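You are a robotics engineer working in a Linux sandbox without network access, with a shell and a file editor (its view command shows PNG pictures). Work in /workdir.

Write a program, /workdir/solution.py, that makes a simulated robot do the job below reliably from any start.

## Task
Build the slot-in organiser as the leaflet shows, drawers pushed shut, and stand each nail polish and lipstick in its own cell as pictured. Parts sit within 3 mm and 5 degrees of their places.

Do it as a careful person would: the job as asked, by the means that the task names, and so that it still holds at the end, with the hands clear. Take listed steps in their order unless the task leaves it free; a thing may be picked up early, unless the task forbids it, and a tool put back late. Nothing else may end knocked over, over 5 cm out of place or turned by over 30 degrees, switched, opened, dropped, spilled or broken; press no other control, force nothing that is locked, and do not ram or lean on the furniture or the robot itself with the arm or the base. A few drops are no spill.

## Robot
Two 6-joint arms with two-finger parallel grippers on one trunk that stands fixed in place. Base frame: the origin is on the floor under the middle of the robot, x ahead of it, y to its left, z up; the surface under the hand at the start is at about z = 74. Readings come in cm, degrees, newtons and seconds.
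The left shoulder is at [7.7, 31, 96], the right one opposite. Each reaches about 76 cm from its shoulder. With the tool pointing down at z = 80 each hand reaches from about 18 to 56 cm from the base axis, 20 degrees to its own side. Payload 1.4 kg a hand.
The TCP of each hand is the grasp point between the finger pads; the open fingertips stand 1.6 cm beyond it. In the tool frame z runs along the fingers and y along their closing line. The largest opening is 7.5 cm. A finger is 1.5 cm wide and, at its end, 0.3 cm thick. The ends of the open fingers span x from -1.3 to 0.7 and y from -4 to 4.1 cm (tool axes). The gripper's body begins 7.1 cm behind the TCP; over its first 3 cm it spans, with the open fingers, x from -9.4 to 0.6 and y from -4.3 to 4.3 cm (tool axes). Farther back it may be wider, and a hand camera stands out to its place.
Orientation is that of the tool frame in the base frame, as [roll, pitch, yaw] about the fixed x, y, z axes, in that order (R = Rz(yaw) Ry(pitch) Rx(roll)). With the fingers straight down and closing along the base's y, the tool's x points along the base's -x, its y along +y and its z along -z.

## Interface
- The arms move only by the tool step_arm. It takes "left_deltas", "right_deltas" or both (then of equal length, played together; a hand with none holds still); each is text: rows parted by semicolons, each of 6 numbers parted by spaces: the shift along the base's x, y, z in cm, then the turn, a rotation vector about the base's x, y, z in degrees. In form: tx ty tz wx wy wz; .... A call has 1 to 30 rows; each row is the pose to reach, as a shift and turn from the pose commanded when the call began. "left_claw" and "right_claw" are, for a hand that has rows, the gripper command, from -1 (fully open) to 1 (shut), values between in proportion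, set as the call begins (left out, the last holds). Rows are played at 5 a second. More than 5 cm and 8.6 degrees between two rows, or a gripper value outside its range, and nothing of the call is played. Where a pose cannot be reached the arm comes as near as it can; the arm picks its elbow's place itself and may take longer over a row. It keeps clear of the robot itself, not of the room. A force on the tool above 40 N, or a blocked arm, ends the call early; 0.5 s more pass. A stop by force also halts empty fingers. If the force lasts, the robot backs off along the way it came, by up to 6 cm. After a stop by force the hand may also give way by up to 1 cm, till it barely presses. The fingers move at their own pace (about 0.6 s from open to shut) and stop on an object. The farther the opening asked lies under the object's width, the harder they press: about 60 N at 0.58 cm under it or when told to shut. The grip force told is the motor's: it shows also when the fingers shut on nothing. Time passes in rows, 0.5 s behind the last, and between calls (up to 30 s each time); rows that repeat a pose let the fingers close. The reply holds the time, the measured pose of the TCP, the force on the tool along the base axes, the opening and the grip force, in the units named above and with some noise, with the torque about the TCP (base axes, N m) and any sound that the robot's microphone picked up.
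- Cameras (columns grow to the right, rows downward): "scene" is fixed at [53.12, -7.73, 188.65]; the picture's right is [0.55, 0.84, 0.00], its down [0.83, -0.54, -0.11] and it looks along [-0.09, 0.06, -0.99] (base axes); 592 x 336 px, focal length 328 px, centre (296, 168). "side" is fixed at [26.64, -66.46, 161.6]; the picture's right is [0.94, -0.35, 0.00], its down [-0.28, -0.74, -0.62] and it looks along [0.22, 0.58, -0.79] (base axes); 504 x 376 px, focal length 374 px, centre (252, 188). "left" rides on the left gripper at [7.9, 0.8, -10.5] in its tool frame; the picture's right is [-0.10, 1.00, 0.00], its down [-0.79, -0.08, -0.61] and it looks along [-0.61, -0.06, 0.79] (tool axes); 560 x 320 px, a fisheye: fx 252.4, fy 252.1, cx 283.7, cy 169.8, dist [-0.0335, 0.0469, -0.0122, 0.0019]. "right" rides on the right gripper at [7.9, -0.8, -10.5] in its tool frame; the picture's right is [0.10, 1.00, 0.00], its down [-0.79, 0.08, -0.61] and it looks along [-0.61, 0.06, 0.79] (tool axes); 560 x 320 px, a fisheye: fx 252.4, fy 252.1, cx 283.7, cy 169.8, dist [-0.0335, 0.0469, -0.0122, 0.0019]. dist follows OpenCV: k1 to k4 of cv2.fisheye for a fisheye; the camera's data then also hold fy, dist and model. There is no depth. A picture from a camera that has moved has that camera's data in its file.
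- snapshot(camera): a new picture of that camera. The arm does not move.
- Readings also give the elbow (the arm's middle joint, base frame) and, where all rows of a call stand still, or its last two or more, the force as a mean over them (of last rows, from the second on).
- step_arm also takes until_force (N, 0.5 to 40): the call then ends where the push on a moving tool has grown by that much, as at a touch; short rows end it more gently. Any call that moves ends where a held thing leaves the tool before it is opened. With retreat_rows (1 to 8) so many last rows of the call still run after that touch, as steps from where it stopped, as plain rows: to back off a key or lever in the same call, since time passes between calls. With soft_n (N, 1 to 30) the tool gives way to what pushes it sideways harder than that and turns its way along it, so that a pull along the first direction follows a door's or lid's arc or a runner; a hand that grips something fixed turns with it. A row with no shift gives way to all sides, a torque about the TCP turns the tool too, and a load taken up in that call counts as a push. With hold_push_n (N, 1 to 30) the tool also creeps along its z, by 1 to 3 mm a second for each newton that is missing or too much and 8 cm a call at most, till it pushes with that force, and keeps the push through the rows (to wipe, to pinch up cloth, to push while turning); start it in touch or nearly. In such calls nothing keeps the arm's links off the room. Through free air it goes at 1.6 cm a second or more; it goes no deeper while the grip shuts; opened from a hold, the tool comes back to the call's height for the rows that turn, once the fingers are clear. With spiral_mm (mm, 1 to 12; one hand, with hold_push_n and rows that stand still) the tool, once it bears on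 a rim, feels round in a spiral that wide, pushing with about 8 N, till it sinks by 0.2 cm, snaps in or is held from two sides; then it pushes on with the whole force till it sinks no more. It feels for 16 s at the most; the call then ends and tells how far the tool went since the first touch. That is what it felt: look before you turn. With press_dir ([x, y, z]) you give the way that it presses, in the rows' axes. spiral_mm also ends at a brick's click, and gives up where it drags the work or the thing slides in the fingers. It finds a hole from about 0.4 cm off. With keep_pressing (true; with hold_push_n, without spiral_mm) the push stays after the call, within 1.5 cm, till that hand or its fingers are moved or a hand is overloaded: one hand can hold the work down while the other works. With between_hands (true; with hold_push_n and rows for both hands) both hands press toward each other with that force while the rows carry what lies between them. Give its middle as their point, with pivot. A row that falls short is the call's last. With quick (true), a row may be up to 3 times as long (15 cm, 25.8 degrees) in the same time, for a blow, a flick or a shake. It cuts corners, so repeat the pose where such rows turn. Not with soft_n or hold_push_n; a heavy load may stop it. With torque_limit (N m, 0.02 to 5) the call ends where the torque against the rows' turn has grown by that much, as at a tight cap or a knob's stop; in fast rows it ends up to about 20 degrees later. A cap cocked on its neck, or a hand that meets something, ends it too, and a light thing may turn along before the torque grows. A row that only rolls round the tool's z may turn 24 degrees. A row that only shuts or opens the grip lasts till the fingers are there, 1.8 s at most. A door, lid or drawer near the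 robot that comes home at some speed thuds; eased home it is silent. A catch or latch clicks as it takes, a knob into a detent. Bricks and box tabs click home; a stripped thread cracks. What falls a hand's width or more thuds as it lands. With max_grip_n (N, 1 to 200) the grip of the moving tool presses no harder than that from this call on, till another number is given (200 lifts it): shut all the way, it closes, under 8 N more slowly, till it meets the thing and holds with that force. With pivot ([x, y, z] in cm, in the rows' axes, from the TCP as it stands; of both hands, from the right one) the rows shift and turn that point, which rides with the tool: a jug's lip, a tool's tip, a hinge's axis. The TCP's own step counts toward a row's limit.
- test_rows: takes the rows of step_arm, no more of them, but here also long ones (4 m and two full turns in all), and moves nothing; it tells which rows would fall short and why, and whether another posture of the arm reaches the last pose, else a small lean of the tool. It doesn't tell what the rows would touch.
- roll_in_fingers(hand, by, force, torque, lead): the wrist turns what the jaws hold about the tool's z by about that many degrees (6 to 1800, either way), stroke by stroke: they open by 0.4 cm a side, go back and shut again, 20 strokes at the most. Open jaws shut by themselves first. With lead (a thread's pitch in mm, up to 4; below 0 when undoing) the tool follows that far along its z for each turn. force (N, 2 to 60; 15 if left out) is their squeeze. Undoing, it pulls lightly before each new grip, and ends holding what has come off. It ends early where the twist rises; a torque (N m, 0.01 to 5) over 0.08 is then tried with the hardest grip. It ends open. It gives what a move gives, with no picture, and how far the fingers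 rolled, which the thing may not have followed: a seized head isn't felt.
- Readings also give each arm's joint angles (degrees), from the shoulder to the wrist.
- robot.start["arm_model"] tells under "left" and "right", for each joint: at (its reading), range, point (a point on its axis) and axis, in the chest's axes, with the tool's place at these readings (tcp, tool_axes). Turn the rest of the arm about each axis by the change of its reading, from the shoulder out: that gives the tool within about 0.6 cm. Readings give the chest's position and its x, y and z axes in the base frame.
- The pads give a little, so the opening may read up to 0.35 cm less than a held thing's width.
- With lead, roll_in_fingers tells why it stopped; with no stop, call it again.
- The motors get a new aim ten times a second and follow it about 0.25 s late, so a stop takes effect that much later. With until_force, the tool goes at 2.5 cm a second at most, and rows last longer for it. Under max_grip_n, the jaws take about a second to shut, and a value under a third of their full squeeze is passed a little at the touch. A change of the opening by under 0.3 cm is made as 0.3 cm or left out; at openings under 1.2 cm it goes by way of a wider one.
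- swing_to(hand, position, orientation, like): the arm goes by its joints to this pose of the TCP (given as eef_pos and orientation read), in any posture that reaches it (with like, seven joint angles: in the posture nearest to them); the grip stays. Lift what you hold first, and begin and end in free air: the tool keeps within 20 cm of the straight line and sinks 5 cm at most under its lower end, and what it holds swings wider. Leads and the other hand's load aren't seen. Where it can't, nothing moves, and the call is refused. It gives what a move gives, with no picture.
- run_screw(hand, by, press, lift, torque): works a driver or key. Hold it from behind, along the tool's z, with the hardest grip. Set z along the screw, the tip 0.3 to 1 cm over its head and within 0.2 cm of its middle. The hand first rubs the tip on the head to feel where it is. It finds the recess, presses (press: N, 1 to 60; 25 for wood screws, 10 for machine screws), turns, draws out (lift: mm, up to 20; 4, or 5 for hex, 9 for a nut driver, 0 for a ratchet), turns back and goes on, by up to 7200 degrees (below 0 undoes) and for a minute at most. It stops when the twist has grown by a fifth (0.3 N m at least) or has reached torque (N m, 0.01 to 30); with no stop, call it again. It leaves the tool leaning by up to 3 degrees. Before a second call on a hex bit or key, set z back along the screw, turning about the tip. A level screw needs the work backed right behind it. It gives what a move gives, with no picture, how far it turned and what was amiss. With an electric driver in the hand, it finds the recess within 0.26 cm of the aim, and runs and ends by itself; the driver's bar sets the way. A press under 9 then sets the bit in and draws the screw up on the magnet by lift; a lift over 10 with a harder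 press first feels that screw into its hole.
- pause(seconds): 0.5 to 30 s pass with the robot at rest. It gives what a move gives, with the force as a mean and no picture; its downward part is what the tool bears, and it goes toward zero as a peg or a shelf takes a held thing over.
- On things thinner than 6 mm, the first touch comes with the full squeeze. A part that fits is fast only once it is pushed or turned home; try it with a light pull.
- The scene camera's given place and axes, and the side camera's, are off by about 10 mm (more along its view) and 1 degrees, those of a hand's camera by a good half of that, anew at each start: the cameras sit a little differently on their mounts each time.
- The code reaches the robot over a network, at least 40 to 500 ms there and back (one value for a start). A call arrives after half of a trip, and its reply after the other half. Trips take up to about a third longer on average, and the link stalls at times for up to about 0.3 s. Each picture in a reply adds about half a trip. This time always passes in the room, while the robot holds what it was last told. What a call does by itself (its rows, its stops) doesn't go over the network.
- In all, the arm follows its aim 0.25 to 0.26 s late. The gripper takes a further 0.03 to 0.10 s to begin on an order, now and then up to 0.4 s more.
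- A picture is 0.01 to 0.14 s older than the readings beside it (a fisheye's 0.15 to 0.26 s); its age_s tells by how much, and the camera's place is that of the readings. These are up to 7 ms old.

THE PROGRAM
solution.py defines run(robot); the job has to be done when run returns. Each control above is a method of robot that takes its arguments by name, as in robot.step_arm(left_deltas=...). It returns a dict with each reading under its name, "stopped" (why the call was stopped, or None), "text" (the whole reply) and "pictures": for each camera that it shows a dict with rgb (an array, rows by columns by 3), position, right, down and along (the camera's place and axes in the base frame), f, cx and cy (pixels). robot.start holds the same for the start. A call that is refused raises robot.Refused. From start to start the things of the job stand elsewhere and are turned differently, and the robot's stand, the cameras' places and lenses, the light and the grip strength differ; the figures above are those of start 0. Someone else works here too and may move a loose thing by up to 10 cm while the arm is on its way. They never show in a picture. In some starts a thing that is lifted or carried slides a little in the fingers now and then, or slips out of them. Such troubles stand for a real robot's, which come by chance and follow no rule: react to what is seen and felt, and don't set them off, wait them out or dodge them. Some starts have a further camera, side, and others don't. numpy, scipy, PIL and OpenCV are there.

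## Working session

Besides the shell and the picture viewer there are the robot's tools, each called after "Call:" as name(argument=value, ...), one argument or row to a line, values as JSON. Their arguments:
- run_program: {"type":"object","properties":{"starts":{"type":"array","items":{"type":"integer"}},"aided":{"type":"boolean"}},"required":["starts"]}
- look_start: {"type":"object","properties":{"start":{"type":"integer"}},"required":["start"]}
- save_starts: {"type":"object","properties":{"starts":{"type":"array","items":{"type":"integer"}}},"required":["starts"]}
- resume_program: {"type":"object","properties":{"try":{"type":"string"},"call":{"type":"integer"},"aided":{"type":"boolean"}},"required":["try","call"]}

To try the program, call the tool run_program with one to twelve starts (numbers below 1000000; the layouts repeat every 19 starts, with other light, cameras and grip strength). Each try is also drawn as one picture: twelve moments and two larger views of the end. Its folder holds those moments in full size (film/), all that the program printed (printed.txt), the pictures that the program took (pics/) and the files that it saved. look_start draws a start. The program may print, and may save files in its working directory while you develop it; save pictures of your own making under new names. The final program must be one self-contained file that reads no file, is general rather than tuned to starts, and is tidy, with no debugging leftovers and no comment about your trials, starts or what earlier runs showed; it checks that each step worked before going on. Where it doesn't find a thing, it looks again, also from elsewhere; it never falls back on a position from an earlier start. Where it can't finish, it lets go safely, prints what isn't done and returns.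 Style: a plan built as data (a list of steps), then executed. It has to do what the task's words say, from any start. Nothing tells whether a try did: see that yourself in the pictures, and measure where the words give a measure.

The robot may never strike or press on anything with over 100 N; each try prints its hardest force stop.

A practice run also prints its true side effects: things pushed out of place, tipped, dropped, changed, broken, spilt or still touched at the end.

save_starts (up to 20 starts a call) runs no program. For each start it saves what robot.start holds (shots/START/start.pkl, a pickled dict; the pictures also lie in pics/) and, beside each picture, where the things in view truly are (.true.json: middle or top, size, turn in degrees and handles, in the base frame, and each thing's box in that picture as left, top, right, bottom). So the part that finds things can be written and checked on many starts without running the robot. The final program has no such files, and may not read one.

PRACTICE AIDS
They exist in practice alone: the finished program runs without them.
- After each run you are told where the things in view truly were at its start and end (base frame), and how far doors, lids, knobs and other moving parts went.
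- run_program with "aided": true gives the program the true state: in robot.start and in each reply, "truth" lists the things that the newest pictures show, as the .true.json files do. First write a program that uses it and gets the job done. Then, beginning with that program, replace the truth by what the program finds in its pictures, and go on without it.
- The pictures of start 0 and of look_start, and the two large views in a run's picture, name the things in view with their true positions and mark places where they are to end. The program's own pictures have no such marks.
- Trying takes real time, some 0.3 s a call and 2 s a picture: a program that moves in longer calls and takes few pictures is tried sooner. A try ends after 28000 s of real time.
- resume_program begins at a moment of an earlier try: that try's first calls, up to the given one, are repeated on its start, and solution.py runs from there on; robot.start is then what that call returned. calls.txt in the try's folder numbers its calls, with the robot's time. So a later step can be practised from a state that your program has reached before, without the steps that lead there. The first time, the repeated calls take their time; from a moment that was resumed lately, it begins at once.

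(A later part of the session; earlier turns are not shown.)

```bash
cd /workdir; cat src/72_motion* src/75_survey* src/80_strokes*
```

```text
# ----------------------------------------------------------------------------------------------
# Ways through the room, and places to look from
# ----------------------------------------------------------------------------------------------

LIFTS = sorted(itertools.product((0, 4, 8, 13, 19), repeat=2), key=sum)
ARMS_APART = 6.0
AIMS = np.array([turn(z=bearing) @ turn(y=tilt) @ turn(z=roll) @ DOWN for bearing in range(0, 360, 20)
                 for tilt in (10, 25, 40, 55, 70, 82) for roll in range(0, 360, 30)])


class NoWay(Failed):
    """A move that was not begun, for want of a clear way."""


def by_joints(arm, waypoints):
    """True poses, a few degrees of the joints apart, through some waypoints."""
    joints = [np.clip(arm.solve(arm.reading(T))[0], *LIMITS.T) for T in waypoints]
    poses = []
    for a, b in zip(joints, joints[1:]):
        count = math.ceil(np.abs((b - a) / (3, 3, 3, 5, 5, 8)).max() - 1e-3)
        poses += [arm.true(arm.links(q)[0]) for q in np.linspace(a, b, count + 1)[1:]]
    return poses or [waypoints[-1]]


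def between_arms(world, arm, poses):
    """The gap to the other arm at each pose."""
    other = world.other(arm)
    balls = other.laden(other.T)
    return np.array([gaps_to_balls(arm.laden(T), balls).min() for T in poses])


def detours(arm, start, goal):
    """Waypoints to try between two poses: lifts first, then the tucked posture, then ways round at random."""
    def beside(T, way):
        return arm.within_reach(pose(way) @ T) if np.any(way) else T

    for up, down in LIFTS:
        yield [beside(start, up * UP), beside(goal, down * UP)]
    tucked = np.r_[arm.solve(arm.aim)[0][0] / 2 + arm.solve(goal)[0][0] / 2, REST[1:]]
    for lift in (0, 5, 12):
        yield [beside(start, lift * UP), arm.true(arm.links(tucked)[0]), beside(goal, lift * UP)]
    for first, second in np.random.default_rng(0).normal(5 * UP, 7, (50, 2, 3)):
        yield [beside(start, first), beside(goal, second * (0.5, 0.5, 1))]


def route(world, arm, goal, alone):
    """The lowest way to a pose that keeps well clear of everything, or else the clearest; None if all touch."""
    def gaps(poses):
        gap = world.gaps(np.vstack([arm.laden(T) for T in poses])).reshape(len(poses), -1).min(1)
        return gap if alone else np.minimum(gap, between_arms(world, arm, poses) - ARMS_APART + 2.5)

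    start, best = arm.true(arm.aim), (-np.inf, None)
    ends = gaps([start, goal])
    for count, way in enumerate(detours(arm, start, goal)):
        if best[0] > 0 or best[1] and count > len(LIFTS) + 2:
            break
        poses = by_joints(arm, [start, *way, goal])
        gone = cdist([T[:3, 3] for T in poses], [start[:3, 3], goal[:3, 3]])
        gap, wanted = gaps(poses), np.minimum(2.5, (ends + 0.3 * gone).min(1)) - 0.25
        if (gap > np.minimum(0.4, wanted)).all() and (gap - wanted).min() > best[0]:
            best = ((gap - wanted).min(), poses)
    return best[1]


def travel(world, arm, goal):
    """Takes a hand to a pose by a clear way; an empty other hand makes room."""
    other = world.other(arm)
    poses = route(world, arm, goal, alone=not other.holds and not resting(other))
    if poses and not other.holds and between_arms(world, arm, poses).min() < ARMS_APART:
        rest(world, other)
    if not poses:
        raise NoWay(f"no clear way for the {arm.name} hand")
    arm.trim *= 0.5
    world.glide(arm, poses, 3.0, 7.0, learning=0)


def resting(arm):
    return np.abs(arm.joints - REST).max() < 5


def rest(world, arm):
    if not resting(arm):
        poses = route(world, arm, arm.true(arm.links(REST)[0]), alone=False)
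        if not poses:
            raise NoWay(f"no clear way back for the {arm.name} hand")
        world.move(arm, poses, 3.0, 7.0, rest=2)


def make_room(world, arm, poses):
    """Sends the other hand to its rest if it is close to where this one is going to work."""
    if not world.other(arm).holds and between_arms(world, arm, poses).min() < ARMS_APART + 2:
        rest(world, world.other(arm))


def vantages(world, arm, points, far=24.0, height=50.0, across=None, spare=()):
    """Poses, with their costs, from which a hand's camera sees points from about this far and this many degrees
    above, if it can along a level direction, and that leave room for the other hand at some spare poses."""
    target, other, hand = points.mean(0), world.other(arm), hand_balls(OPEN)
    poses = np.vstack([pose(target) @ AIMS @ shift(0.45 * d - 7.9, 0, 10.5 - 0.89 * d)
                       for d in far + np.array([-3, 2, 8, 15])])
    sight, joints = target - (poses @ arm.mount)[:, :3, 3], arm.solve(poses)[0]
    distance = np.linalg.norm(sight, axis=1)
    costs = strain(arm, poses) + np.abs(distance - far) / 6 + np.abs(joints[:, 5] - arm.joints[5]) / 200
    costs += ((np.arcsin(-sight[:, 2] / distance) / RAD - height) / 20) ** 2 + np.maximum(joints[:, 0] - 45, 0) / 10
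    if across is not None:
        costs += 2.5 * (1 - np.abs(unit(sight[:, :2]) @ unit(across[:2])))
    screens = [(thing.shape, thing.T) for thing in world.near(target, 10)]
    order, busy, found = np.argsort(costs)[:np.isfinite(costs).sum()], np.zeros((0, 4)), []
    if other.holds or len(spare):
        screens.append((Gripper(other.opening), other.T))
        busy = np.vstack([other.laden(T) for T in [other.T, *spare]])
        for ball in hand[hand[:, 3] > 2]:
            spots = np.c_[poses[order, :3, :3] @ ball[:3] + poses[order, :3, 3], np.full(len(order), ball[3])]
            order = order[gaps_to_balls(spots, busy) > ARMS_APART + 0.5]
    for k in order[:400][world.room(poses[order[:400]], hand) > 3]:
        if len(found) < 60 and not (len(busy) and gaps_to_balls(arm.balls(poses[k], OPEN), busy).min() < ARMS_APART + 0.5):
            eye = (poses[k] @ arm.mount)[:3, 3]
            hidden = np.any([shape.hides(apply(inv(T), eye), apply(inv(T), points)) for shape, T in screens], 0)
            found.append((costs[k] + 5 * np.mean(hidden), arm, poses[k]))
    return found


def look_from(world, arms, points, **wishes):
    """Takes the hand that does it best to a place from which it sees points."""
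    places, tried = [place for arm in arms for place in vantages(world, arm, points, **wishes)], []
    for _, arm, T in sorted(places, key=lambda place: place[0]):
        if len(tried) < 6 and all(apart(T, U)[0] > 6 for U in tried):
            tried.append(T)
            try:
                travel(world, arm, T)
            except (NoWay, Blocked):
                continue
            if not arm.holds:
                world.grip(arm, OPEN)
            return arm
    raise NoWay("there is no place to look from")


# ----------------------------------------------------------------------------------------------
# Finding the things
# ----------------------------------------------------------------------------------------------

FOUND = 1.0


def stances(thing):
    """The ways in which a thing may rest, each with the yaws at which its outline differs."""
    if isinstance(thing.shape, Round):
        return [(np.eye(4), [0])]
    return [(np.eye(4), range(0, 90 if thing.shape is DRAWER else 180, 10))]


def top_points(thing):
    return apply(thing.T, corners(thing.shape.hull)[1::2] * (1.02, 1.02, 1.05))


def searching(world, picture, T, but=()):
    """A search in which the things already known are accounted for."""
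    search = Search(world, picture, T)
    for thing in world.known() + world.fixtures:
        if thing.shape not in (TRAY, RACK) and not any(thing is other or thing.rides_on(other) for other in but):
            search.claim(thing)
    return search


def pick_out(search, thing, least=FOUND, **where):
    """Looks for a thing in a picture, and takes over its pose if it shows well enough."""
    merit, T = search.find(thing, stances(thing), **where) or (0, None)
    if merit > least:
        thing.put(None, T, ROUGH)
        search.claim(thing)
    return merit > least


def alike(thing, T):
    """The poses at which a thing has the same outline as at T."""
    middle, steps = ((0, 0.79, 0), 90) if thing.shape is DRAWER else ((0, 0, 0), 180)
    return [T @ about(middle, (0, 0, angle)) for angle in range(0, 360, steps)]


def read_scene(world):
    """Finds the table, the trays, what else stands there and the parts in the fixed camera's picture."""
    picture = world.picture("scene", balance=True)
    search, rack, tray = Search(world, picture, picture.T), world["rack"], world["tray"]
    world.top = ConvexHull(search.table()).equations
    if not (pick_out(search, rack, 0.6) and pick_out(search, tray, 0.6)):
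        raise Failed("the trays are not to be seen")
    if len(search.share("wood", rack)) > len(search.share("wood", tray)):
        rack.at, tray.at = tray.at, rack.at
    if np.sum(search.share("white", rack)[:, 1]) < 0:
        rack.at = rack.at @ turn(z=180)
    for name, (_, x, y) in RAILS.items():
        world[name].put(rack, shift(x, y, TRAY_FLOOR), [0.3, 0.15, 0.03, 2.0, 0.2, 0.5])
    world.fixtures = search.fixtures()
    search = searching(world, picture, picture.T, but=[world[name] for name in RAILS])
    pick_out(search, world["deck"], near=tray.centre, within=20)
    for thing in world.things.values():
        if thing.at is None:
            pick_out(search, thing)


def inspect(world, thing, height=52):
    """Looks at a thing whose place is roughly known with a hand's camera, and finds where and which way round it
    stands. Gives the search in that picture, or None if the thing does not show there."""
    far, before = 22 + 0.4 * np.ptp(thing.shape.hull, axis=0).max(), thing.at
    arm = look_from(world, [arm for arm in world.arms if not arm.holds], top_points(thing), far=far, height=height,
                    across=thing.T[:3, 1] if thing.shape is DECK else None)
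    picture = world.hand_picture(arm, balance=True)
    riders = [other for other in world.known() if other.rides_on(thing)]
    search = Search(world, picture, arm.T @ arm.mount)
    for other in world.known():
        if other is not thing and other.shape is thing.shape:
            search.claim(other)
    figure = Thing(thing.name, BUILT) if world["deck"].on is thing else thing
    found, sights = search.find(figure, stances(thing), near=thing.centre, within=14), []
    for T in [before] + [min(alike(thing, T), key=lambda each: apart(each, before)[1]) for T in (found or ())[1:]]:
        thing.put(None, T, ROUGH)
        sight = sighting(world, {arm: picture}, [thing] + riders)
        sights.append((sight.merit(), T, sight))
    _, thing.at, sight = max(sights, key=lambda each: each[0])
    if thing.shape in (BASE, DECK, DRAWER) and not riders:
        search, poses = Search(world, picture, sight.views[arm].T), alike(thing, sight.nodes[thing].T)
        marks = np.array([search.facing(thing, T) for T in poses])
        if marks.max() < 0.08 and np.sort(marks)[-2] > -0.08:
            thing.at = before
            return None
        sight.nodes[thing].T = thing.at = poses[np.argmax(marks)]
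    earlier = min(alike(thing, before), key=lambda each: apart(each, thing.at)[1])
    if (np.array(apart(earlier, thing.at)) < (5, 10)).all():
        thing.put(None, earlier, ROUGH / (1, 1, 1, 1, 1, 4))
    if not sight.settle().settle().adopt().sure(thing):
        thing.put(None, before, ROUGH)
        return None
    return searching(world, picture, arm.T @ arm.mount)


def searches(world, thing):
    """Searches for a thing: in the fixed camera's picture, then with the hands all over the table."""
    free = [arm for arm in world.arms if not arm.holds]
    for arm in free:
        rest(world, arm)
    picture = world.picture("scene")
    yield searching(world, picture, pose(world.scene_shift) @ picture.T, but=[thing])
    spots = np.array([(x, y, TABLE + 2) for x in (36, 56) for y in range(-60, 61, 20)])
    for spot in sorted(spots, key=lambda each: 0 if thing.at is None else np.linalg.norm(each - thing.centre)):
        try:
            arm = look_from(world, free, spot + corners(box(-8, 8, -8, 8, 0, 0)), far=32, height=60)
        except NoWay:
            continue
        picture = world.hand_picture(arm)
        sighting(world, {arm: picture}, world.near(spot, 8)).adopt()
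        yield searching(world, picture, arm.T @ arm.mount, but=[thing])


def locate(world, thing):
    """Finds a loose thing: near where it is taken to be, or else anywhere. Gives the search that showed it."""
    for height in (52, 35, 70) if thing.at is not None else ():
        search = inspect(world, thing, height)
        if search:
            return search
    for search in searches(world, thing):
        search = pick_out(search, thing) and (inspect(world, thing) or inspect(world, thing, 35))
        if search:
            return search
    raise Failed(f"the {thing.name} is nowhere to be seen")


def survey(world):
    """Sets up the cameras and finds every part."""
    for arm in world.arms:
        if not world.calibrate(arm, [(arm.lens, arm.opening)]):
            world.calibrate(arm, [(world.picture(arm.name), arm.opening)])
        world.move(arm, by_joints(arm, [arm.T, arm.links(REST)[0]]), 3.0, 7.0)
    read_scene(world)
    seen, shifts = [], []
    for thing in map(world.things.get, ["rack", "deck", "base"] + DRAWERS):
        before = None if thing in seen or thing.at is None else thing.centre
        search = locate(world, thing)
        seen.append(thing)
        if before is not None:
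            shifts.append((thing.centre - before + world.scene_shift) * (1, 1, 0))
        change, world.scene_shift = np.median(shifts, 0) - world.scene_shift, np.median(shifts, 0)
        world.top[:, 2] -= world.top[:, :2] @ change[:2]
        for other in world.known() + world.fixtures:
            if other not in seen and other.on is None:
                other.at = pose(change) @ other.at
        for other in world.things.values():
            if other.at is None and pick_out(search, other):
                seen.append(other)
    for thing in world.things.values():
        if thing.at is None:
            locate(world, thing)


# ----------------------------------------------------------------------------------------------
# How each part is worked into its place. Poses, pushes (N) and spots are in the axes of that place.
# ----------------------------------------------------------------------------------------------

# The part goes to a pose and pushes there at one of its spots, while it is shaken by so much along and about its
# axes; afterwards that spot has to lie under a height. The first stroke of each list is in free air.
Stroke = collections.namedtuple("Stroke", "at push spot rows shake under",
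                                defaults=((0, 0, 0), (0, 0, 0), 5, (0, 0, 0, 0, 0, 0), np.inf))


def back_panel_strokes(end, face):
    """A lower corner finds the groove, slides to its end, and the rest of the edge follows it down."""
    corner = np.array([10.1 * end, 0.3 * face, 0])
    tilted, pitched = about(corner, (-6 * face, 4 * end, 0)), about(corner, (0, 4 * end, 0))
    return [Stroke(shift(-0.45 * end, -0.3 * face, 1.5) @ tilted),
            Stroke(shift(-0.45 * end, -0.3 * face, 0.7) @ tilted, (0, 0, -1.2), corner),
            Stroke(shift(-0.45 * end, 0.15 * face, 0.4) @ tilted, (0, 0.8 * face, -1.2), corner, 8),
            Stroke(shift(-0.2 * end, 0, 0.1) @ pitched, (0.8 * end, 0, -1.2), corner, 6, under=0.55),
            Stroke(shift(0.1 * end, 0, 0) @ about(corner, (0, 2.6 * end, 0)), (1.0 * end, 0, -1.5), corner, 6),
            Stroke(shift(0.1 * end, 0, 0), (1.0 * end, 0, -3), (0, 0, 0), 12, (0, 0, 0, 2, 0, 1)),
            Stroke(np.eye(4), (0, 0, -5), (0, 0, 0), 10, (0.1, 0, 0, 1, 0, 0.5))]


def side_panel_strokes(end, face):
    """The panel's body finds the back panel's slot, sinks to its floor, and slides forward till its own slot drops
    over the back panel."""
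    joint = np.array([GROOVE_Y - SIDE_Y, 0, 0])
    edge = np.array([2.6, 0.3 * face, 0])
    rolled, pitched = about(edge, (-6 * face, 0, 0)), about(joint, (0, 8, 0))
    return [Stroke(shift(1.0, -0.3 * face, 6.7) @ rolled),
            Stroke(shift(1.0, -0.3 * face, 6.0) @ rolled, (0, 0, -1.0), edge),
            Stroke(shift(1.0, 0.15 * face, 5.8) @ rolled, (0, 1.2 * face, -1.0), edge, 8),
            Stroke(shift(1.0, 0, 5.3), (0, 0, -1.0), edge, 10, (0, 0.15, 0, 1.5, 0, 1), under=5.7),
            Stroke(shift(0.9, 0, 2.9) @ pitched, (0, 0, -0.8), joint, 8, under=3.4),
            Stroke(shift(-0.35, 0, 2.8) @ pitched, (-0.8, 0, -0.8), joint, 14),
            Stroke(shift(0, 0, 2.3), (0, 0, -1.0), joint, 14, (0.1, 0.15, 0, 1.5, 0, 0), under=2.7),
            Stroke(shift(0, 0, 0.7), (0, 0, -1.2), (0, 0, 0), 10, (0, 0, 0, 1, 1, 0), under=1.3),
            Stroke(np.eye(4), (0, 0, -1.2), (0, 0, 0), 24, (0.15, 0, 0, 1, 1, 2.5)),
            Stroke(np.eye(4), (0, 0, -5), (0, 0, 0), 8, (0, 0, 0, 0.7, 0.7, 0.5))]


def deck_strokes(end, face):
    """The front tips of the side panels find their grooves one after the other, and the grooves' ends; then the
    deck comes down on the back panel."""
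    tip, front = np.array([GROOVE_X * end, -4.4, 0]), np.array([0, -4.4, 0])
    tilted, pitched = about(tip, (4, 4 * end, 0)), about(front, (4, 0, 0))
    return [Stroke(shift(0.3 * end, -0.5, 1.3) @ tilted),
            Stroke(shift(0.3 * end, -0.5, 0.45) @ tilted, (0, 0, -1.2), tip),
            Stroke(shift(-0.25 * end, -0.5, 0.3) @ tilted, (-1.2 * end, 0, -1.2), tip, 10),
            Stroke(shift(0, -0.5, 0.15) @ pitched, (0, 0, -1.5), front, 20, (0.2, 0, 0, 0, 0, 0)),
            Stroke(shift(0, 0.1, 0.1) @ pitched, (0, 1.2, -1.2), front, 10),
            Stroke(np.eye(4), (0, 0.5, -2), (0, 2, 0), 24, (0, 0.2, 0, 0, 0, 0.7)),
            Stroke(np.eye(4), (0, 0, -5), (0, 1, 0), 10, (0.1, 0.1, 0, 1, 0.7, 0.4))]


def long_divider_strokes(end, face):
    """One end dips into the well and finds its notch from inside; then the other end is shaken into its own."""
    tip = np.array([8.85 * end, 0, 0])
    pitched = about(tip, (0, 6 * end, 0))
    return [Stroke(shift(-0.8 * end, 0, 3.0) @ pitched),
            Stroke(shift(-0.8 * end, 0, 1.4) @ pitched),
            Stroke(shift(0.05 * end, 0, 1.4) @ pitched, (1.2 * end, 0, 0), tip + UP, 20, (0, 0.3, 0, 0, 0, 0)),
            Stroke(shift(0.05 * end, 0, 1.4), (1.5 * end, 0, -1), tip, 24, (0, 0, 0, 0, 0, 2)),
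            Stroke(np.eye(4), (0, 0, -1.5), (0, 0, 0), 10, (0, 0, 0, 2, 1, 0.5)),
            Stroke(np.eye(4), (0, 0, -5), (0, 0, 0), 6)]


def short_divider_strokes(end, face):
    """The divider's body finds the long divider's slot; one end dips and finds its notch, and the other follows."""
    edge, tip = np.array([0.9 * end, 0.2 * face, 0]), np.array([4.15 * end, 0, 0])
    rolled, pitched = about(edge, (-7 * face, 0, 0)), about(edge, (0, 8 * end, 0))
    return [Stroke(shift(-0.9 * end, -0.2 * face, 3.7) @ rolled),
            Stroke(shift(-0.9 * end, -0.2 * face, 2.9) @ rolled, (0, 0, -1.2), edge),
            Stroke(shift(-0.9 * end, 0.15 * face, 2.7) @ rolled, (0, 1.2 * face, -1.2), edge, 8),
            Stroke(shift(-0.9 * end, 0, 2.1) @ pitched, (0, 0, -1.2), edge, 10, (0, 0.15, 0, 1.5, 0, 1), under=2.7),
            Stroke(shift(0, 0, 2.1) @ pitched, (1.2 * end, 0, 0), tip + UP, 20, (0, 0, 0, 0, 0, 3)),
            Stroke(shift(0, 0, 1.3), (1.0 * end, 0, -1.2), (0, 0, 0), 14, (0, 0, 0, 1.5, 0, 1.5)),
            Stroke(shift(0, 0, 0.5), (0, 0, -1.2), (0, 0, 0), 16, (0.2, 0, 0, 1.5, 1.5, 0)),
            Stroke(np.eye(4), (0, 0, -5), (0, 0, 0), 8, (0, 0, 0, 1, 1, 1))]


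def drawer_strokes(end, face):
    """The drawer's rear edge is set on the base's lip under the deck; one corner leads into the bay and finds its
    side; then the drawer slides in as far as the fingers allow."""
    heel, corner = np.array([0, 4.9, 0]), np.array([4.1 * end, 4.9, 0])
    raised, askew = about(heel, (9, 0, 0)), about(corner, (0, 0, 5 * end))
    return [Stroke(shift(0, -11, 0.6)),
            Stroke(shift(-0.35 * end, -8.55, 0.6) @ raised, (0, 0.2, 0), heel, 10),
            Stroke(shift(-0.35 * end, -8.5, 0.05) @ raised, (0, 0.3, -0.6), heel),
            Stroke(shift(-0.35 * end, -8.3, -0.05) @ askew, (0, 0.2, -0.6), heel, 6),
            Stroke(shift(-0.35 * end, -7.65, -0.05) @ askew, (0, 0.3, -0.5), heel),
            Stroke(shift(0.15 * end, -7.65, -0.05) @ askew, (0.8 * end, 0.2, -0.5), corner, 6),
            Stroke(shift(0.1 * end, -7.3, -0.05), (0.6 * end, 0.5, -0.5), heel, 14, (0.2, 0, 0, 0, 0, 0)),
            Stroke(shift(0, -6.0, 0), (0, 0.5, -0.3), heel, 10, (0.15, 0, 0, 0, 0, 1)),
            Stroke(shift(0, -3.2, 0), (0, 0.5, 0), heel, 12, (0, 0, 0, 0, 0, 1))]


def bottle_strokes(end, face):
    return [Stroke(shift(z=3.8)), Stroke(shift(z=0.3), rows=8), Stroke(np.eye(4), (0, 0, -1))]


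STROKES = {BACK: back_panel_strokes, SIDE: side_panel_strokes, DECK: deck_strokes, LONG: long_divider_strokes,
           SHORT: short_divider_strokes, DRAWER: drawer_strokes,
           **{SHAPES[name]: bottle_strokes for name in POLISHES + LIPSTICKS}}


def variants(shape):
    """The lists of strokes for a part, with either end and either face leading."""
    ends = (1, -1) if isinstance(shape, Solid) else (1,)
    faces = (1,) if shape in (DECK, LONG, DRAWER) else ends
    return [STROKES[shape](end, face) for end in ends for face in faces]


def courses(shape):
    return [[stroke.at for stroke in strokes] for strokes in variants(shape)]


def stations(shape):
    """A rough course: where a part is, untilted, at the first and at the last of its strokes."""
    strokes = STROKES[shape](0, 0)
    return [[pose(strokes[0].at[:3, 3]), strokes[-1].at]]


def place_on_base(name):
    parent, at = PLACES[name]
    return at if parent == "base" else place_on_base(parent) @ at
```

```bash
cd /workdir; cat src/82_handling*
```

```text
# ----------------------------------------------------------------------------------------------
# Taking, dragging and setting down
# ----------------------------------------------------------------------------------------------


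class Lost(Failed):
    """A thing is not where it was taken to be."""

    def __init__(self, thing):
        super().__init__(f"the {thing.name} is not where it was")
        self.thing = thing


def company(world, *things):
    """These things, what carries them, and their neighbours."""
    group = list(things) + world.near(things[-1].centre, 7)
    for thing in group:
        if isinstance(thing.on, Thing):
            group.append(thing.on)
    return list(dict.fromkeys(group))


def behold(world, arms, *things):
    """Looks at things and their neighbours; the things have to show."""
    sight = world.look(arms, company(world, *things)).adopt()
    for thing in reversed(things):
        if not sight.sure(thing, pieces=8):
            raise Lost(thing)
    return sight


def hover(world, arm, thing, at):
    """Brings a hand to a pose given in a thing's axes, by sight."""
    for _ in range(3):
        if arm.slack(arm.reading(thing.T @ at)) < 0:
            raise NoWay(f"the {thing.name} is just out of reach")
        world.glide(arm, [thing.T @ at])
        behold(world, [arm], thing)
        if apart(arm.T, thing.T @ at)[0] < 0.6:
            break


def reach_for(world, arm, thing, grip, push=(0, 0, 0), shut=0.0):
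    """Brings the open fingers round a thing, to a grip given in its axes, and shuts them. Gives the hand's pose
    before they shut."""
    ways, up = GRASPS[thing.shape], thing.T[2, :3]
    top = (corners(thing.shape.hull) @ up).max()
    if thing.shape is RACK:
        top = TRAY_FLOOR + (3 if world["middle divider"].on is thing else RAIL)
    closing = unit(grip[:3, 1] - up * (grip[:3, 1] @ up))
    back = unit(closing * (grip[:3, 2] @ closing) - grip[:3, 2])
    depth = (top - apply(grip, TIP * UP) @ up + 0.5) / (back @ up) + 0.3
    travel(world, arm, arm.within_reach(shift(z=1.5) @ thing.T @ pose((depth + 2.5) * back) @ grip))
    thing.spread = np.maximum(thing.spread, STANDING * (thing.on is None))
    behold(world, [arm], thing)
    world.grip(arm, ways.opening)
    for aside in (0, 0.2, -0.2):
        hover(world, arm, thing, pose(depth * back + aside * closing) @ grip)
        poses = [thing.T @ pose(far * back + aside * closing) @ grip for far in (depth - 0.6, 0)]
        world.move(arm, poses, 0.6, push=push, spot=TIP * UP)
        before = arm.T
        if arm.read[2, 3] - arm.aim[2, 3] < 0.45:
            world.grip(arm, shut)
            if abs(arm.opening - ways.width) < 0.35:
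                return before
            world.grip(arm, ways.opening)
        world.move(arm, [pose(thing.T[:3, :3] @ back * depth) @ arm.T])
        thing.spread = np.maximum(thing.spread, LEANING * (thing.on is world["rack"]))
    thing.missed.append(grip)
    raise Failed(f"the fingers did not shut on the {thing.name}")


def pick(world, thing, hold):
    """Takes a thing and draws it clear of what it stood on or in."""
    arm, ways, seated = hold.arm, GRASPS[thing.shape], thing.rides_on(world["base"])
    grip = hold.take @ ways.taken[hold.index, hold.slant]
    miss = offset(thing.T @ grip, reach_for(world, arm, thing, grip)) * (1, 0, 1, 0, 1, 0)
    thing.put(arm, inv(ways.held[hold.index] @ step(miss)), IN_HAND, pose(ways.points[hold.index]))
    arm.holds = thing
    if seated:
        withdraw(world, arm)
    else:
        world.move(arm, [pose(0.9 * (thing.T[:3, 2] + UP)) @ arm.T], 0.5)


def seat_of(world, thing):
    parent, at = PLACES[thing.name]
    return world[parent].T @ at


def way_out(thing):
    return np.array([0, -1.0, 0]) if thing.shape is DRAWER else UP


def withdraw(world, arm):
    """Draws a held part straight out of its place, to where its strokes begin."""
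    thing, seat = arm.holds, seat_of(world, arm.holds)
    back = np.abs(way_out(thing)) * (variants(thing.shape)[0][0].at - inv(seat) @ thing.T)[:3, 3]
    world.move(arm, [pose(seat[:3, :3] @ back) @ arm.T], 0.5)


def let_go(world, arm, on, spread):
    """Opens the fingers round what they hold, which now rests on something, and draws them back."""
    thing, ways = arm.holds, GRASPS[arm.holds.shape]
    rests, arm.holds = thing.T, None
    thing.put(on, rests if on is None else inv(on.T) @ rests, spread)
    world.relax(arm)
    world.grip(arm, ways.width + 1.2)
    world.move(arm, [shift(z=0.7) @ arm.T @ shift(z=-3.3)], 0.8)


def parking_spots(world, thing):
    """Free places for a part to stand on the table or on the tray, the best first, with their costs."""
    low, high = thing.shape.hull[:, :2] + [[-0.9], [0.9]]
    radius = min(2.5, (high - low).min() / 2)
    marks = [np.linspace(a + radius, b - radius, math.ceil((b - a - 2 * radius) / 4 - 1e-6) + 1) for a, b in zip(low, high)]
    feet = np.array([(x, y, 1, radius) for x, y in itertools.product(*marks)])
    yaws = [0] if isinstance(thing.shape, Round) else range(0, 360, 30)
    spots = np.array([flat(x, y, z, yaw) for x in range(26, 66, 2) for y in range(-70, 70, 2)
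                      for z in [world.floor((x, y, TABLE))] for yaw in yaws])
    balls, tray = np.vstack([moved(T, feet) for T in spots]), world["tray"]
    gaps = [gaps_to_boxes(balls, other.T, other.shape.hull[None]) for other in world.known() + world.fixtures
            if other not in (thing, tray) and not other.held]
    gaps += [cKDTree(world.kept_free[:, :3]).query(balls[:, :3])[0] - radius - 1, world.on_table(balls) - 3.5]
    inside = (tray.shape.hull[1, :2] - np.abs(apply(inv(tray.T), balls[:, :3])[:, :2])).min(1)
    gaps += [4 * (np.where(balls[:, 2] > TABLE + 1.25, inside, -inside) - radius)]
    gap = np.min(gaps, 0).reshape(len(spots), -1).min(1)
    spots, gap = spots[gap > 1], gap[gap > 1]
    costs = 6 / gap + 0.04 * np.linalg.norm(spots[:, :3, 3] - thing.centre, axis=1)
    best = np.argsort(costs)[:1500]
    return spots[best], costs[best]


def park(world, thing):
    """Stands a part at a free place from which it can be taken to where it belongs."""
    ways, (spots, costs), lifted = GRASPS[thing.shape], parking_spots(world, thing), [[shift(z=2), np.eye(4)]]
    goal = world.site @ place_on_base(thing.name)
    there = {arm: giving(arm, thing.shape, spots, lifted).min(1) + ways.costs for arm in world.arms}
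    later = np.min([(there[arm] + giving(arm, thing.shape, goal, stations(thing.shape)).min(0)).min(1)
                    for arm in world.arms], 0)
    costs = costs + np.minimum(later, 8 + 0.2 * np.linalg.norm(spots[:, :3, 3] - goal[:3, 3], axis=1))
    if thing.held:
        poses = spots[:, None] @ ways.turns @ inv(thing.at)
        now = crowding(world, strain(thing.on, poses, 2), poses, ways.width + 1.2, [thing])
        spots, now = spots @ ways.turns[now.argmin(1)], now.min(1)
    else:
        now = np.min([(there[arm] + taking(arm, thing.shape, thing.T).min((0, 2))).min(1) for arm in world.arms], 0)
    for T in spots[np.argsort(costs + now)[:min(8, np.isfinite(now).sum())]]:
        if thing.held:
            return set_down(world, thing.on, T)
        hold = choose(world, thing, T, lifted)
        if hold:
            pick(world, thing, hold)
            return set_down(world, hold.arm, T @ hold.give)
    raise Failed(f"no free place for the {thing.name}")


def set_down(world, arm, T):
    thing = arm.holds
    travel(world, arm, shift(z=2) @ T @ inv(thing.at))
    world.look([arm], company(world, thing)).adopt()
    world.move(arm, [shift(z=0.4) @ T @ inv(thing.at)], 0.6)
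    world.move(arm, [T @ inv(thing.at)], 0.15, push=-1.5 * UP)
    let_go(world, arm, None, ROUGH / 2)
    thing.at = flat(*thing.at[:2, 3], T[2, 3], yaw_of(thing.at))
    behold(world, [arm], thing)


def in_the_way(world, balls, margin=1.0):
    return [thing for thing in world.small() if gaps_to_boxes(balls, thing.T, thing.shape.hull[None]).min() < margin]


def clear(world, balls, but=()):
    """Parks the bottles and drawers that stand among some balls."""
    kept, world.kept_free = world.kept_free, np.vstack([world.kept_free, balls])
    try:
        for thing in in_the_way(world, balls):
            if thing not in but:
                park(world, thing)
    finally:
        world.kept_free = kept


def glide_path(start, goal, via=None, long_way=False):
    """Poses on the table from one to another: straight, or by a point at which all the turning is done."""
    angle = wrap(yaw_of(goal) - yaw_of(start))
    angle -= long_way * math.copysign(360, angle)
    marks = [np.r_[start[:2, 3], 0], np.r_[goal[:2, 3], angle]]
    if via is not None:
        marks[1:1] = [np.r_[via, 0], np.r_[via, angle]]
    rows = [marks[0]]
    for a, b in zip(marks, marks[1:]):
        rows += list(np.linspace(a, b, math.ceil(np.linalg.norm((b - a) / (2.5, 2.5, 12))) + 1)[1:])
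    return np.array([flat(x, y, TABLE, yaw_of(start) + yaw) for x, y, yaw in rows])


def drags(world, thing, path, crowded):
    """The cheapest series of grips that drag a thing along a path: their cost, and for each the arm, the grip and
    the poses."""
    ways, but = GRASPS[thing.shape], [thing, world["middle divider"]] + world.small()
    grips = ways.taken.reshape(-1, 4, 4)
    fixed = (ways.costs[:, None] + ways.slant_costs).ravel() + shyness(thing, grips)
    poses = path[:, None] @ grips
    costs = np.array([strain(arm, poses, 1.5) + fixed for arm in world.arms])
    if crowded:
        costs[costs > np.sort(costs, axis=2)[:, :, 150:151]] = np.inf
        costs = np.array([crowding(world, each, shift(z=0.9) @ poses, ways.opening, but) for each in costs])
    plans = {len(path) - 1: (0.0, [])}
    for first in reversed(range(len(path) - 1)):
        worst, plans[first] = np.maximum.accumulate(costs[:, first:], axis=1), (np.inf, [])
        for last in range(first + 1, len(path)):
            side, k = np.unravel_index(np.argmin(worst[:, last - first]), worst[:, 0].shape)
            cost = 3 + worst[side, last - first, k] + plans[last][0]
            if cost < plans[first][0]:
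                plans[first] = (cost, [(world.arms[side], grips[k], path[first:last + 1])] + plans[last][1])
    return plans[0]


def drag(world, thing, arm, grip, path, pull):
    """Pinches a lip or a rail of a thing and slides it along a path, pulling with so many newtons."""
    riders = [other for other in world.small() if world.floor(other.centre) > TABLE and thing.shape is RACK
              and (np.abs(apply(inv(thing.T), other.centre)[:2]) < thing.shape.hull[1, :2]).all()]
    swept = [moved(T, thing.balls) for T in path]
    hand = np.vstack([moved(T @ grip @ shift(z=-back), hand_balls(OPEN / 2)) for T in path for back in (0, 3)])
    first = len(hand) // len(path)
    clear(world, np.vstack(swept + [hand]), but=set(riders) - set(in_the_way(world, hand[:first], 0.5)))
    riders = [other for other in riders if other.T[2, 3] > TABLE + 0.25]
    press, shut = (3.5, GRASPS[RACK].width - 0.22) if thing.shape is RACK else (1.0, 0.0)
    reach_for(world, arm, thing, grip, push=-press * UP, shut=shut)
    before, held = thing.T, inv(arm.T) @ thing.T
    way = pull * unit(path[-1][:3, 3] - path[0][:3, 3])
    try:
        world.move(arm, [T @ inv(held) for T in path[1:]], 0.9, 3.5, push=way - press * UP, spot=TIP * UP)
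    finally:
        now = arm.T @ held
        thing.put(None, flat(*now[:2, 3], TABLE, yaw_of(now)), ROUGH / 2)
        for other in riders:
            other.put(None, thing.T @ inv(before) @ other.T, ROUGH / 2)
        world.relax(arm)
        world.grip(arm, GRASPS[thing.shape].opening)
        world.move(arm, [arm.within_reach(shift(z=1.5) @ arm.T @ shift(z=-4))])
    behold(world, [arm], thing)
```

```bash
cd /workdir; cat src/85_steps* src/88* src/90*
```

```text
# ----------------------------------------------------------------------------------------------
# The steps of the job
# ----------------------------------------------------------------------------------------------

# Room for the organiser, and in front of it for the drawers to go in.
WORK_ROOM = np.array([(x, y, 2, 3.0) for x in np.linspace(-10, 10, 7) for y in np.linspace(-15, 5, 7)])


KNOB = (0, -5.2, 2.0)

# How far the lower corners of a part may be seen from their places: along x and y, and upward.
LEEWAY = {**{shape: (0.35, 0.4, 0.3) for shape in (BACK, SIDE, DECK, LONG, SHORT)}, DRAWER: (0.6, 1, 0.6),
          **{SHAPES[name]: (0.9, 0.9, 0.7) for name in POLISHES + LIPSTICKS}}


def carrying(world, racks, sites, course_of):
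    """The cost of carrying all the parts to their places, for each place of the rack and each of the organiser."""
    costs = 0
    for name in ["deck", *RAILS, *DRAWERS]:
        thing, ways = world[name], []
        starts = racks @ thing.at if thing.on is world["rack"] else thing.T[None]
        for arm in world.arms:
            take = taking(arm, thing.shape, starts).min((1, 3)) + GRASPS[thing.shape].costs
            give = giving(arm, thing.shape, sites @ place_on_base(name), course_of(thing.shape)).min(1)
            ways.append(((np.minimum(take, 6) if name in DRAWERS else take)[:, None] + give).min(-1))
        costs = costs + np.minimum(*ways)
    return costs


def choose_site(world):
    """Decides where the organiser is to stand and how far the rack is to be drawn near, so that every part can be
    carried straight to its place."""
    base, rack = world["base"], world["rack"]
    pulls = np.arange(0, 18, 1.5)
    racks = np.array([rack.T @ shift(y=-pull) for pull in pulls])
    racks = racks[world.on_table(racks[:, :3, 3]) > 6]
    sites = np.array([flat(x, y, TABLE, yaw) for x in np.arange(33, 52, 1.5) for y in range(-28, 13, 2)
                      for yaw in range(-135, -44, 15)])
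    rim = np.array([(x, y, 0.5, 0.1) for x in np.linspace(-10.7, 10.7, 7) for y in np.linspace(-5.8, 5.8, 4)])
    points = np.array([moved(T, rim) for T in sites])
    gap = np.min([gaps_to_boxes(points.reshape(-1, 4), T, hull[None]).reshape(len(sites), -1).min(1) for T, hull in
                  [(racks[-1], RACK.hull)] + [(other.T, other.shape.hull) for other in world.trays() + world.fixtures]], 0)
    free = (gap > 1.5) & (world.on_table(points).min(1) > 1.5)
    sites, costs = sites[free], 4 / gap[free] + np.where(pulls[:len(racks)], 2 + 0.2 * pulls[:len(racks)], 0)[:, None]
    costs = costs + [0.7 * len(in_the_way(world, moved(T, WORK_ROOM))) for T in sites]
    best = np.argsort((costs + carrying(world, racks, sites, stations)).min(0))[:40]
    sites = sites[best]
    costs = costs[:, best] + carrying(world, racks, sites, courses)
    if not np.isfinite(costs).any():
        raise Failed("there is no place for the organiser that the hands can reach")
    near, site = np.unravel_index(np.argmin(costs), costs.shape)
    world.site, world.rack_home, world.rack_near = sites[site], rack.T, racks[near]
    swept = [moved(T, rack.balls) for T in racks[:near + 1]]
    world.kept_free = np.vstack([moved(world.site, WORK_ROOM)] + swept)


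def slide(world, thing, goal, pull, vias=(None,)):
    """Drags a thing over the table to a goal."""
    fixed = [thing] + world.small() + [other for other in world.known() if other.on is thing]
    for _ in range(5):
        if (np.array(apart(thing.T, goal)) < (1.5, 6)).all():
            return
        paths = [glide_path(thing.T, goal, via, long_way) for via in vias for long_way in (False, True)[:len(vias)]]
        rooms = [world.room(shift(z=0.2) @ path, thing.balls + (0, 0, 0.5, 0), fixed) for path in paths]
        ranked = [(drags(world, thing, path, False)[0] + 0.1 * len(path) + 0.7 * len(in_the_way(
            world, np.vstack([moved(T, thing.balls) for T in path]))), k)
                  for k, (path, room) in enumerate(zip(paths, rooms)) if room.min() > min(0.6, room[0] - 0.2, room[-1] - 0.2)]
        plans = (drags(world, thing, paths[k], True) for _, k in sorted(ranked)[:6])
        plan = next((plan for cost, plan in plans if np.isfinite(cost)), None)
        if not plan:
            raise Failed(f"the {thing.name} cannot be dragged to its place")
        drag(world, thing, *plan[0], pull)
    raise Failed(f"the {thing.name} does not follow the hand")


def set_base(world, base):
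    """Drags the base to the site, and clears the room round it."""
    x, y = world.site[:2, 3]
    vias = [None, base.T[:2, 3]] + [(x + dx, y + dy) for dx in (0, 3, 7) for dy in (-5, 0, 5)]
    slide(world, base, world.site, 2.0, vias)
    world.site = base.T
    clear(world, moved(base.T, WORK_ROOM))


def draw_near(world, rack):
    slide(world, rack, world.rack_near, 5.5)


def put_back(world, rack):
    slide(world, rack, blend(world.rack_home, world.rack_near, 0.1), 5.5)


def fetch(world, thing):
    """Takes a thing in a grasp that also serves at its place; what hinders that is moved first."""
    for _ in range(4):
        hold = choose(world, thing, seat_of(world, thing), courses(thing.shape))
        if hold:
            return pick(world, thing, hold)
        hold = choose(world, thing, seat_of(world, thing), courses(thing.shape), but=world.small())
        if hold:
            ways = GRASPS[thing.shape]
            poses = [thing.T @ hold.take @ ways.taken[hold.index, hold.slant],
                     seat_of(world, thing) @ hold.give @ ways.held[hold.index]]
            clear(world, np.vstack([moved(T, hand_balls(ways.opening)) for T in poses]), but=[thing])
        elif thing in world.small():
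            park(world, thing)
        else:
            break
    raise Failed(f"the {thing.name} cannot be carried to its place")


def best_strokes(world, arm, thing):
    """The strokes and the turn of the held part that suit the arm and leave the most room."""
    ways, seat, choices = GRASPS[thing.shape], seat_of(world, thing), []
    for strokes, turned in itertools.product(variants(thing.shape), ways.turns):
        poses = np.array([seat @ stroke.at @ turned @ inv(thing.at) for stroke in strokes])
        cost = crowding(world, strain(arm, poses, margin=0.1), poses, ways.width + 1.2, [thing]).max()
        lever = np.linalg.norm(apply(turned, thing.pivot[:3, 3])[:2] - np.array(strokes[2].spot)[:2])
        choices.append((cost + 0.05 * lever, strokes, turned))
    choices = sorted((choice for choice in choices if np.isfinite(choice[0])), key=lambda choice: choice[0])
    if not choices:
        park(world, thing)
        raise Failed(f"the {thing.name} was held in a way that does not reach its place")
    choices = [choice for choice in choices if np.allclose(choice[2], choices[0][2])]
    thing.attempts += 1
    return choices[(thing.attempts - 1) % len(choices)][1:]


def work_in(world, arm, seat, turned, stroke):
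    """Plays one stroke."""
    thing, shake, push = arm.holds, np.array(stroke.shake, float), np.array(stroke.push, float)
    to_tool = turned @ inv(thing.at)
    start = inv(seat) @ arm.true(arm.aim) @ inv(to_tool)
    rows = np.arange(1, stroke.rows + 1)
    lead = stroke.rows if not shake.any() else max(4, stroke.rows // 2)
    swings = shake * np.sin(2 * math.pi * rows[:, None] / (11, 9, 5, 5, 6, 12)) * ramp(stroke.rows - rows, 0, 2)[:, None]
    poses = [blend(start, stroke.at, min(1, row / lead)) @ about(stroke.spot, swing[3:]) @ pose(swing[:3])
             for row, swing in zip(rows, swings)]
    nudges = min(0.8, 0.5 * np.linalg.norm(push)) * unit(np.diff(swings[:, :3], axis=0, prepend=0).round(3))
    world.play(arm, [arm.reading(seat @ T @ to_tool) for T in poses], seat[:3, :3] @ push,
               apply(inv(to_tool), stroke.spot), rest=1, nudges=nudges @ seat[:3, :3].T)
    spot = apply(inv(seat) @ thing.T @ inv(turned), stroke.spot)
    lag, leeway = apply(stroke.at, stroke.spot) - spot, 1.0 + np.linalg.norm(arm.sent[:3, 3] - arm.aim[:3, 3] - arm.trim)
    if spot[2] > stroke.under or np.linalg.norm(lag) > leeway or (lag * np.sign(push)).max() > 0.9:
        raise Failed(f"the {thing.name} did not slip in")


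def broadside(world, thing):
    """The direction from which a flat part shows best in its place."""
    return seat_of(world, thing)[:3, 1] if thing.name in RAILS else None


def watch(world, arm, thing, spare):
    """Brings the other hand's camera to bear on the held part and its place, if there is room for it."""
    other, across = world.other(arm), broadside(world, thing)
    points = np.vstack([top_points(thing), apply(seat_of(world, thing), corners(thing.shape.hull)[1::2] + 0.1 * UP)])
    try:
        return [arm, look_from(world, [other], points, far=24, height=40, across=across, spare=spare)]
    except NoWay:
        return [arm]


def misfit(thing, T):
    """How far a part is from a pose, in units of its leeway."""
    feet = corners(thing.shape.hull)[::2] * (isinstance(thing.shape, Solid))
    miss = apply(inv(T) @ thing.T, feet) - feet
    return (np.c_[np.abs(miss[:, :2]), miss[:, 2]] / LEEWAY[thing.shape]).max()


def confirm(world, eyes, thing, at):
    """Makes sure that a part which was let go sits at a pose on what carries it; looks again from elsewhere
    before it tells otherwise."""
    base, parent, trouble = world["base"], thing.on, Lost(thing)
    for height in (None, 55, 35):
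        if height:
            eyes = [look_from(world, world.arms, top_points(thing), height=height, across=broadside(world, thing))]
        base.spread, thing.spread = np.maximum(base.spread, STANDING), LET_GO
        if world.look(eyes, company(world, thing, parent)).adopt().sure(thing, 10):
            if misfit(thing, parent.T @ at) < 1:
                return thing.put(parent, thing.at if isinstance(thing.shape, Round) else at, SEATED)
            trouble = Failed(f"the {thing.name} does not sit in its place")
    raise trouble


def fit_in(world, thing):
    """Fetches a part, works it into its place and lets go of it there."""
    parent, base = world[PLACES[thing.name][0]], world["base"]
    if not thing.held:
        fetch(world, thing)
    arm = thing.on
    strokes, turned = best_strokes(world, arm, thing)

    def wanted(stroke):
        return seat_of(world, thing) @ stroke.at @ turned @ inv(thing.at)

    make_room(world, arm, [wanted(strokes[0]), wanted(strokes[-1])])
    travel(world, arm, arm.within_reach(shift(z=0.4 + way_out(thing)[2]) @ wanted(strokes[0])))
    eyes = watch(world, arm, thing, [wanted(strokes[-1])])
    base.spread = np.maximum(base.spread, STANDING)
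    behold(world, eyes, thing, parent)
    for _ in range(3):
        world.glide(arm, [wanted(strokes[0])], 0.5, 2)
        behold(world, eyes, thing, parent)
        if (np.array(apart(wanted(strokes[0]), arm.T)) < (0.25, 1.5)).all():
            break
    seat, at = seat_of(world, thing), PLACES[thing.name][1] @ strokes[-1].at @ turned
    try:
        for stroke in strokes[1:]:
            work_in(world, arm, seat, turned, stroke)
        base.spread = np.maximum(base.spread, STANDING)
        if not world.look(eyes, company(world, thing, parent)).adopt().sure(parent):
            raise Lost(parent)
        if misfit(thing, parent.T @ at) > 1:
            raise Failed(f"the {thing.name} did not go home")
    except Failed:
        thing.spread = IN_HAND
        world.relax(arm)
        withdraw(world, arm)
        raise
    let_go(world, arm, parent, LET_GO)
    confirm(world, eyes, thing, at)


def stand_back(world):
    for arm in world.arms:
        rest(world, arm)


def push_shut(world, drawer):
    """Pushes a drawer home by its knob, with the tips of the shut fingers."""
    base, ways = world["base"], []
    for arm, yaw, lean, slant in itertools.product(world.arms, (0, 180), range(-30, 31, 10), (22, 28, 34)):
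        tips = grasp(KNOB, yaw, lean, -slant if yaw else slant)
        poses = np.array([drawer.T @ shift(y=-1.5) @ tips, seat_of(world, drawer) @ tips])
        cost = crowding(world, strain(arm, poses, 3), poses, 0.0, [drawer]).max()
        ways.append((cost + (lean / 18) ** 2 + 0.03 * apart(arm.T, poses[0])[0] + 0.01 * apart(arm.T, poses[0])[1], arm, tips))
    cost, arm, tips = min(ways, key=lambda way: way[0])
    if not np.isfinite(cost):
        raise Failed(f"the knob of the {drawer.name} is out of reach")
    travel(world, arm, arm.within_reach(drawer.T @ shift(0, -2.5, 4) @ tips))
    base.spread, drawer.spread = np.maximum(base.spread, STANDING), RUNNING
    behold(world, [arm], base)
    world.grip(arm, 0)
    for push in (0.5, 1.2, 2.0):
        world.glide(arm, [drawer.T @ shift(y=-1.2) @ tips])
        world.look([arm], company(world, base, drawer)).adopt()
        seat = seat_of(world, drawer)
        world.move(arm, [seat @ shift(y=0.15) @ tips], 0.3, rest=4, push=push * seat[:3, 1], spot=TIP * UP)
        drawer.at, base.spread = PLACES[drawer.name][1], np.maximum(base.spread, STANDING)
        try:
            behold(world, [arm], base)
        finally:
            gap = max(0.0, -offset(seat_of(world, drawer), arm.T @ inv(tips))[1])
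            world.move(arm, [seat @ shift(0, -2.5 - gap, 1) @ tips], 0.6)
        drawer.put(base, PLACES[drawer.name][1] @ shift(y=-gap), SEATED)
        if gap < 0.15:
            return rest(world, arm)
    raise Failed(f"the {drawer.name} does not shut")


# ----------------------------------------------------------------------------------------------
# Getting over troubles
# ----------------------------------------------------------------------------------------------


def regroup(world, trouble):
    """Brings what is known of the room up to date after a step has failed."""
    for arm in world.arms:
        if arm.holds and arm.opening < GRASPS[arm.holds.shape].width / 2:
            thing, arm.holds = arm.holds, None
            thing.put(None, flat(*thing.T[:2, 3], world.floor(thing.centre), yaw_of(thing.T)), ROUGH)
            trouble = Lost(thing)
    if isinstance(trouble, Lost):
        thing = trouble.thing
        while isinstance(thing.on, Thing):
            thing = thing.on
        if thing.on is None:
            locate(world, thing)
        else:
            thing.spread = 1.5 * IN_HAND


def give_up(world):
    """Sets down what the hands hold, puts the rack back and takes the hands clear, as far as each can be done."""
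    chores = [(park, arm.holds) for arm in world.arms if arm.holds]
    chores += [(put_back, world["rack"])] * (world.site is not None) + [(rest, arm) for arm in world.arms]
    for chore, subject in chores:
        try:
            chore(world, subject)
        except Failed as trouble:
            print(f"Also not done: {trouble}.")


# ----------------------------------------------------------------------------------------------
# The plan
# ----------------------------------------------------------------------------------------------

Step = collections.namedtuple("Step", "words action things")
PLAN = [Step("find the parts", survey, []),
        Step("choose where to build", choose_site, []),
        Step("set the base there", set_base, ["base"]),
        Step("draw the rack near", draw_near, ["rack"]),
        *[Step(f"slot in the {name}", fit_in, [name]) for name in ("back panel", "left side", "right side", "deck")],
        *[Step(words.format(name), action, [name]) for name in DRAWERS
          for words, action in (("slide in the {}", fit_in), ("push the {} shut", push_shut))],
        *[Step(f"slot in the {place} divider", fit_in, [place + " divider"]) for place in ("long", "left", "right", "middle")],
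        Step("put the rack back", put_back, ["rack"]),
        *[Step(f"stand the {name} in its cell", fit_in, [name]) for name in POLISHES + LIPSTICKS],
        Step("take the hands clear", stand_back, [])]
ATTEMPTS = 8


def carry_out(world, step):
    """Does one step; after a trouble it takes stock and tries again."""
    trouble = None
    for _ in range(ATTEMPTS):
        try:
            if trouble:
                regroup(world, trouble)
            return step.action(world, *map(world.things.get, step.things))
        except Failed as error:
            trouble = error
    raise trouble


def run(robot):
    world = World(robot)
    for index, step in enumerate(PLAN):
        try:
            carry_out(world, step)
        except Exception as trouble:
            print(f"Stopped: {trouble}. Not done: " + "; ".join(step.words for step in PLAN[index:]) + ".")
            return give_up(world)
    print("The organiser is built and filled.")
```

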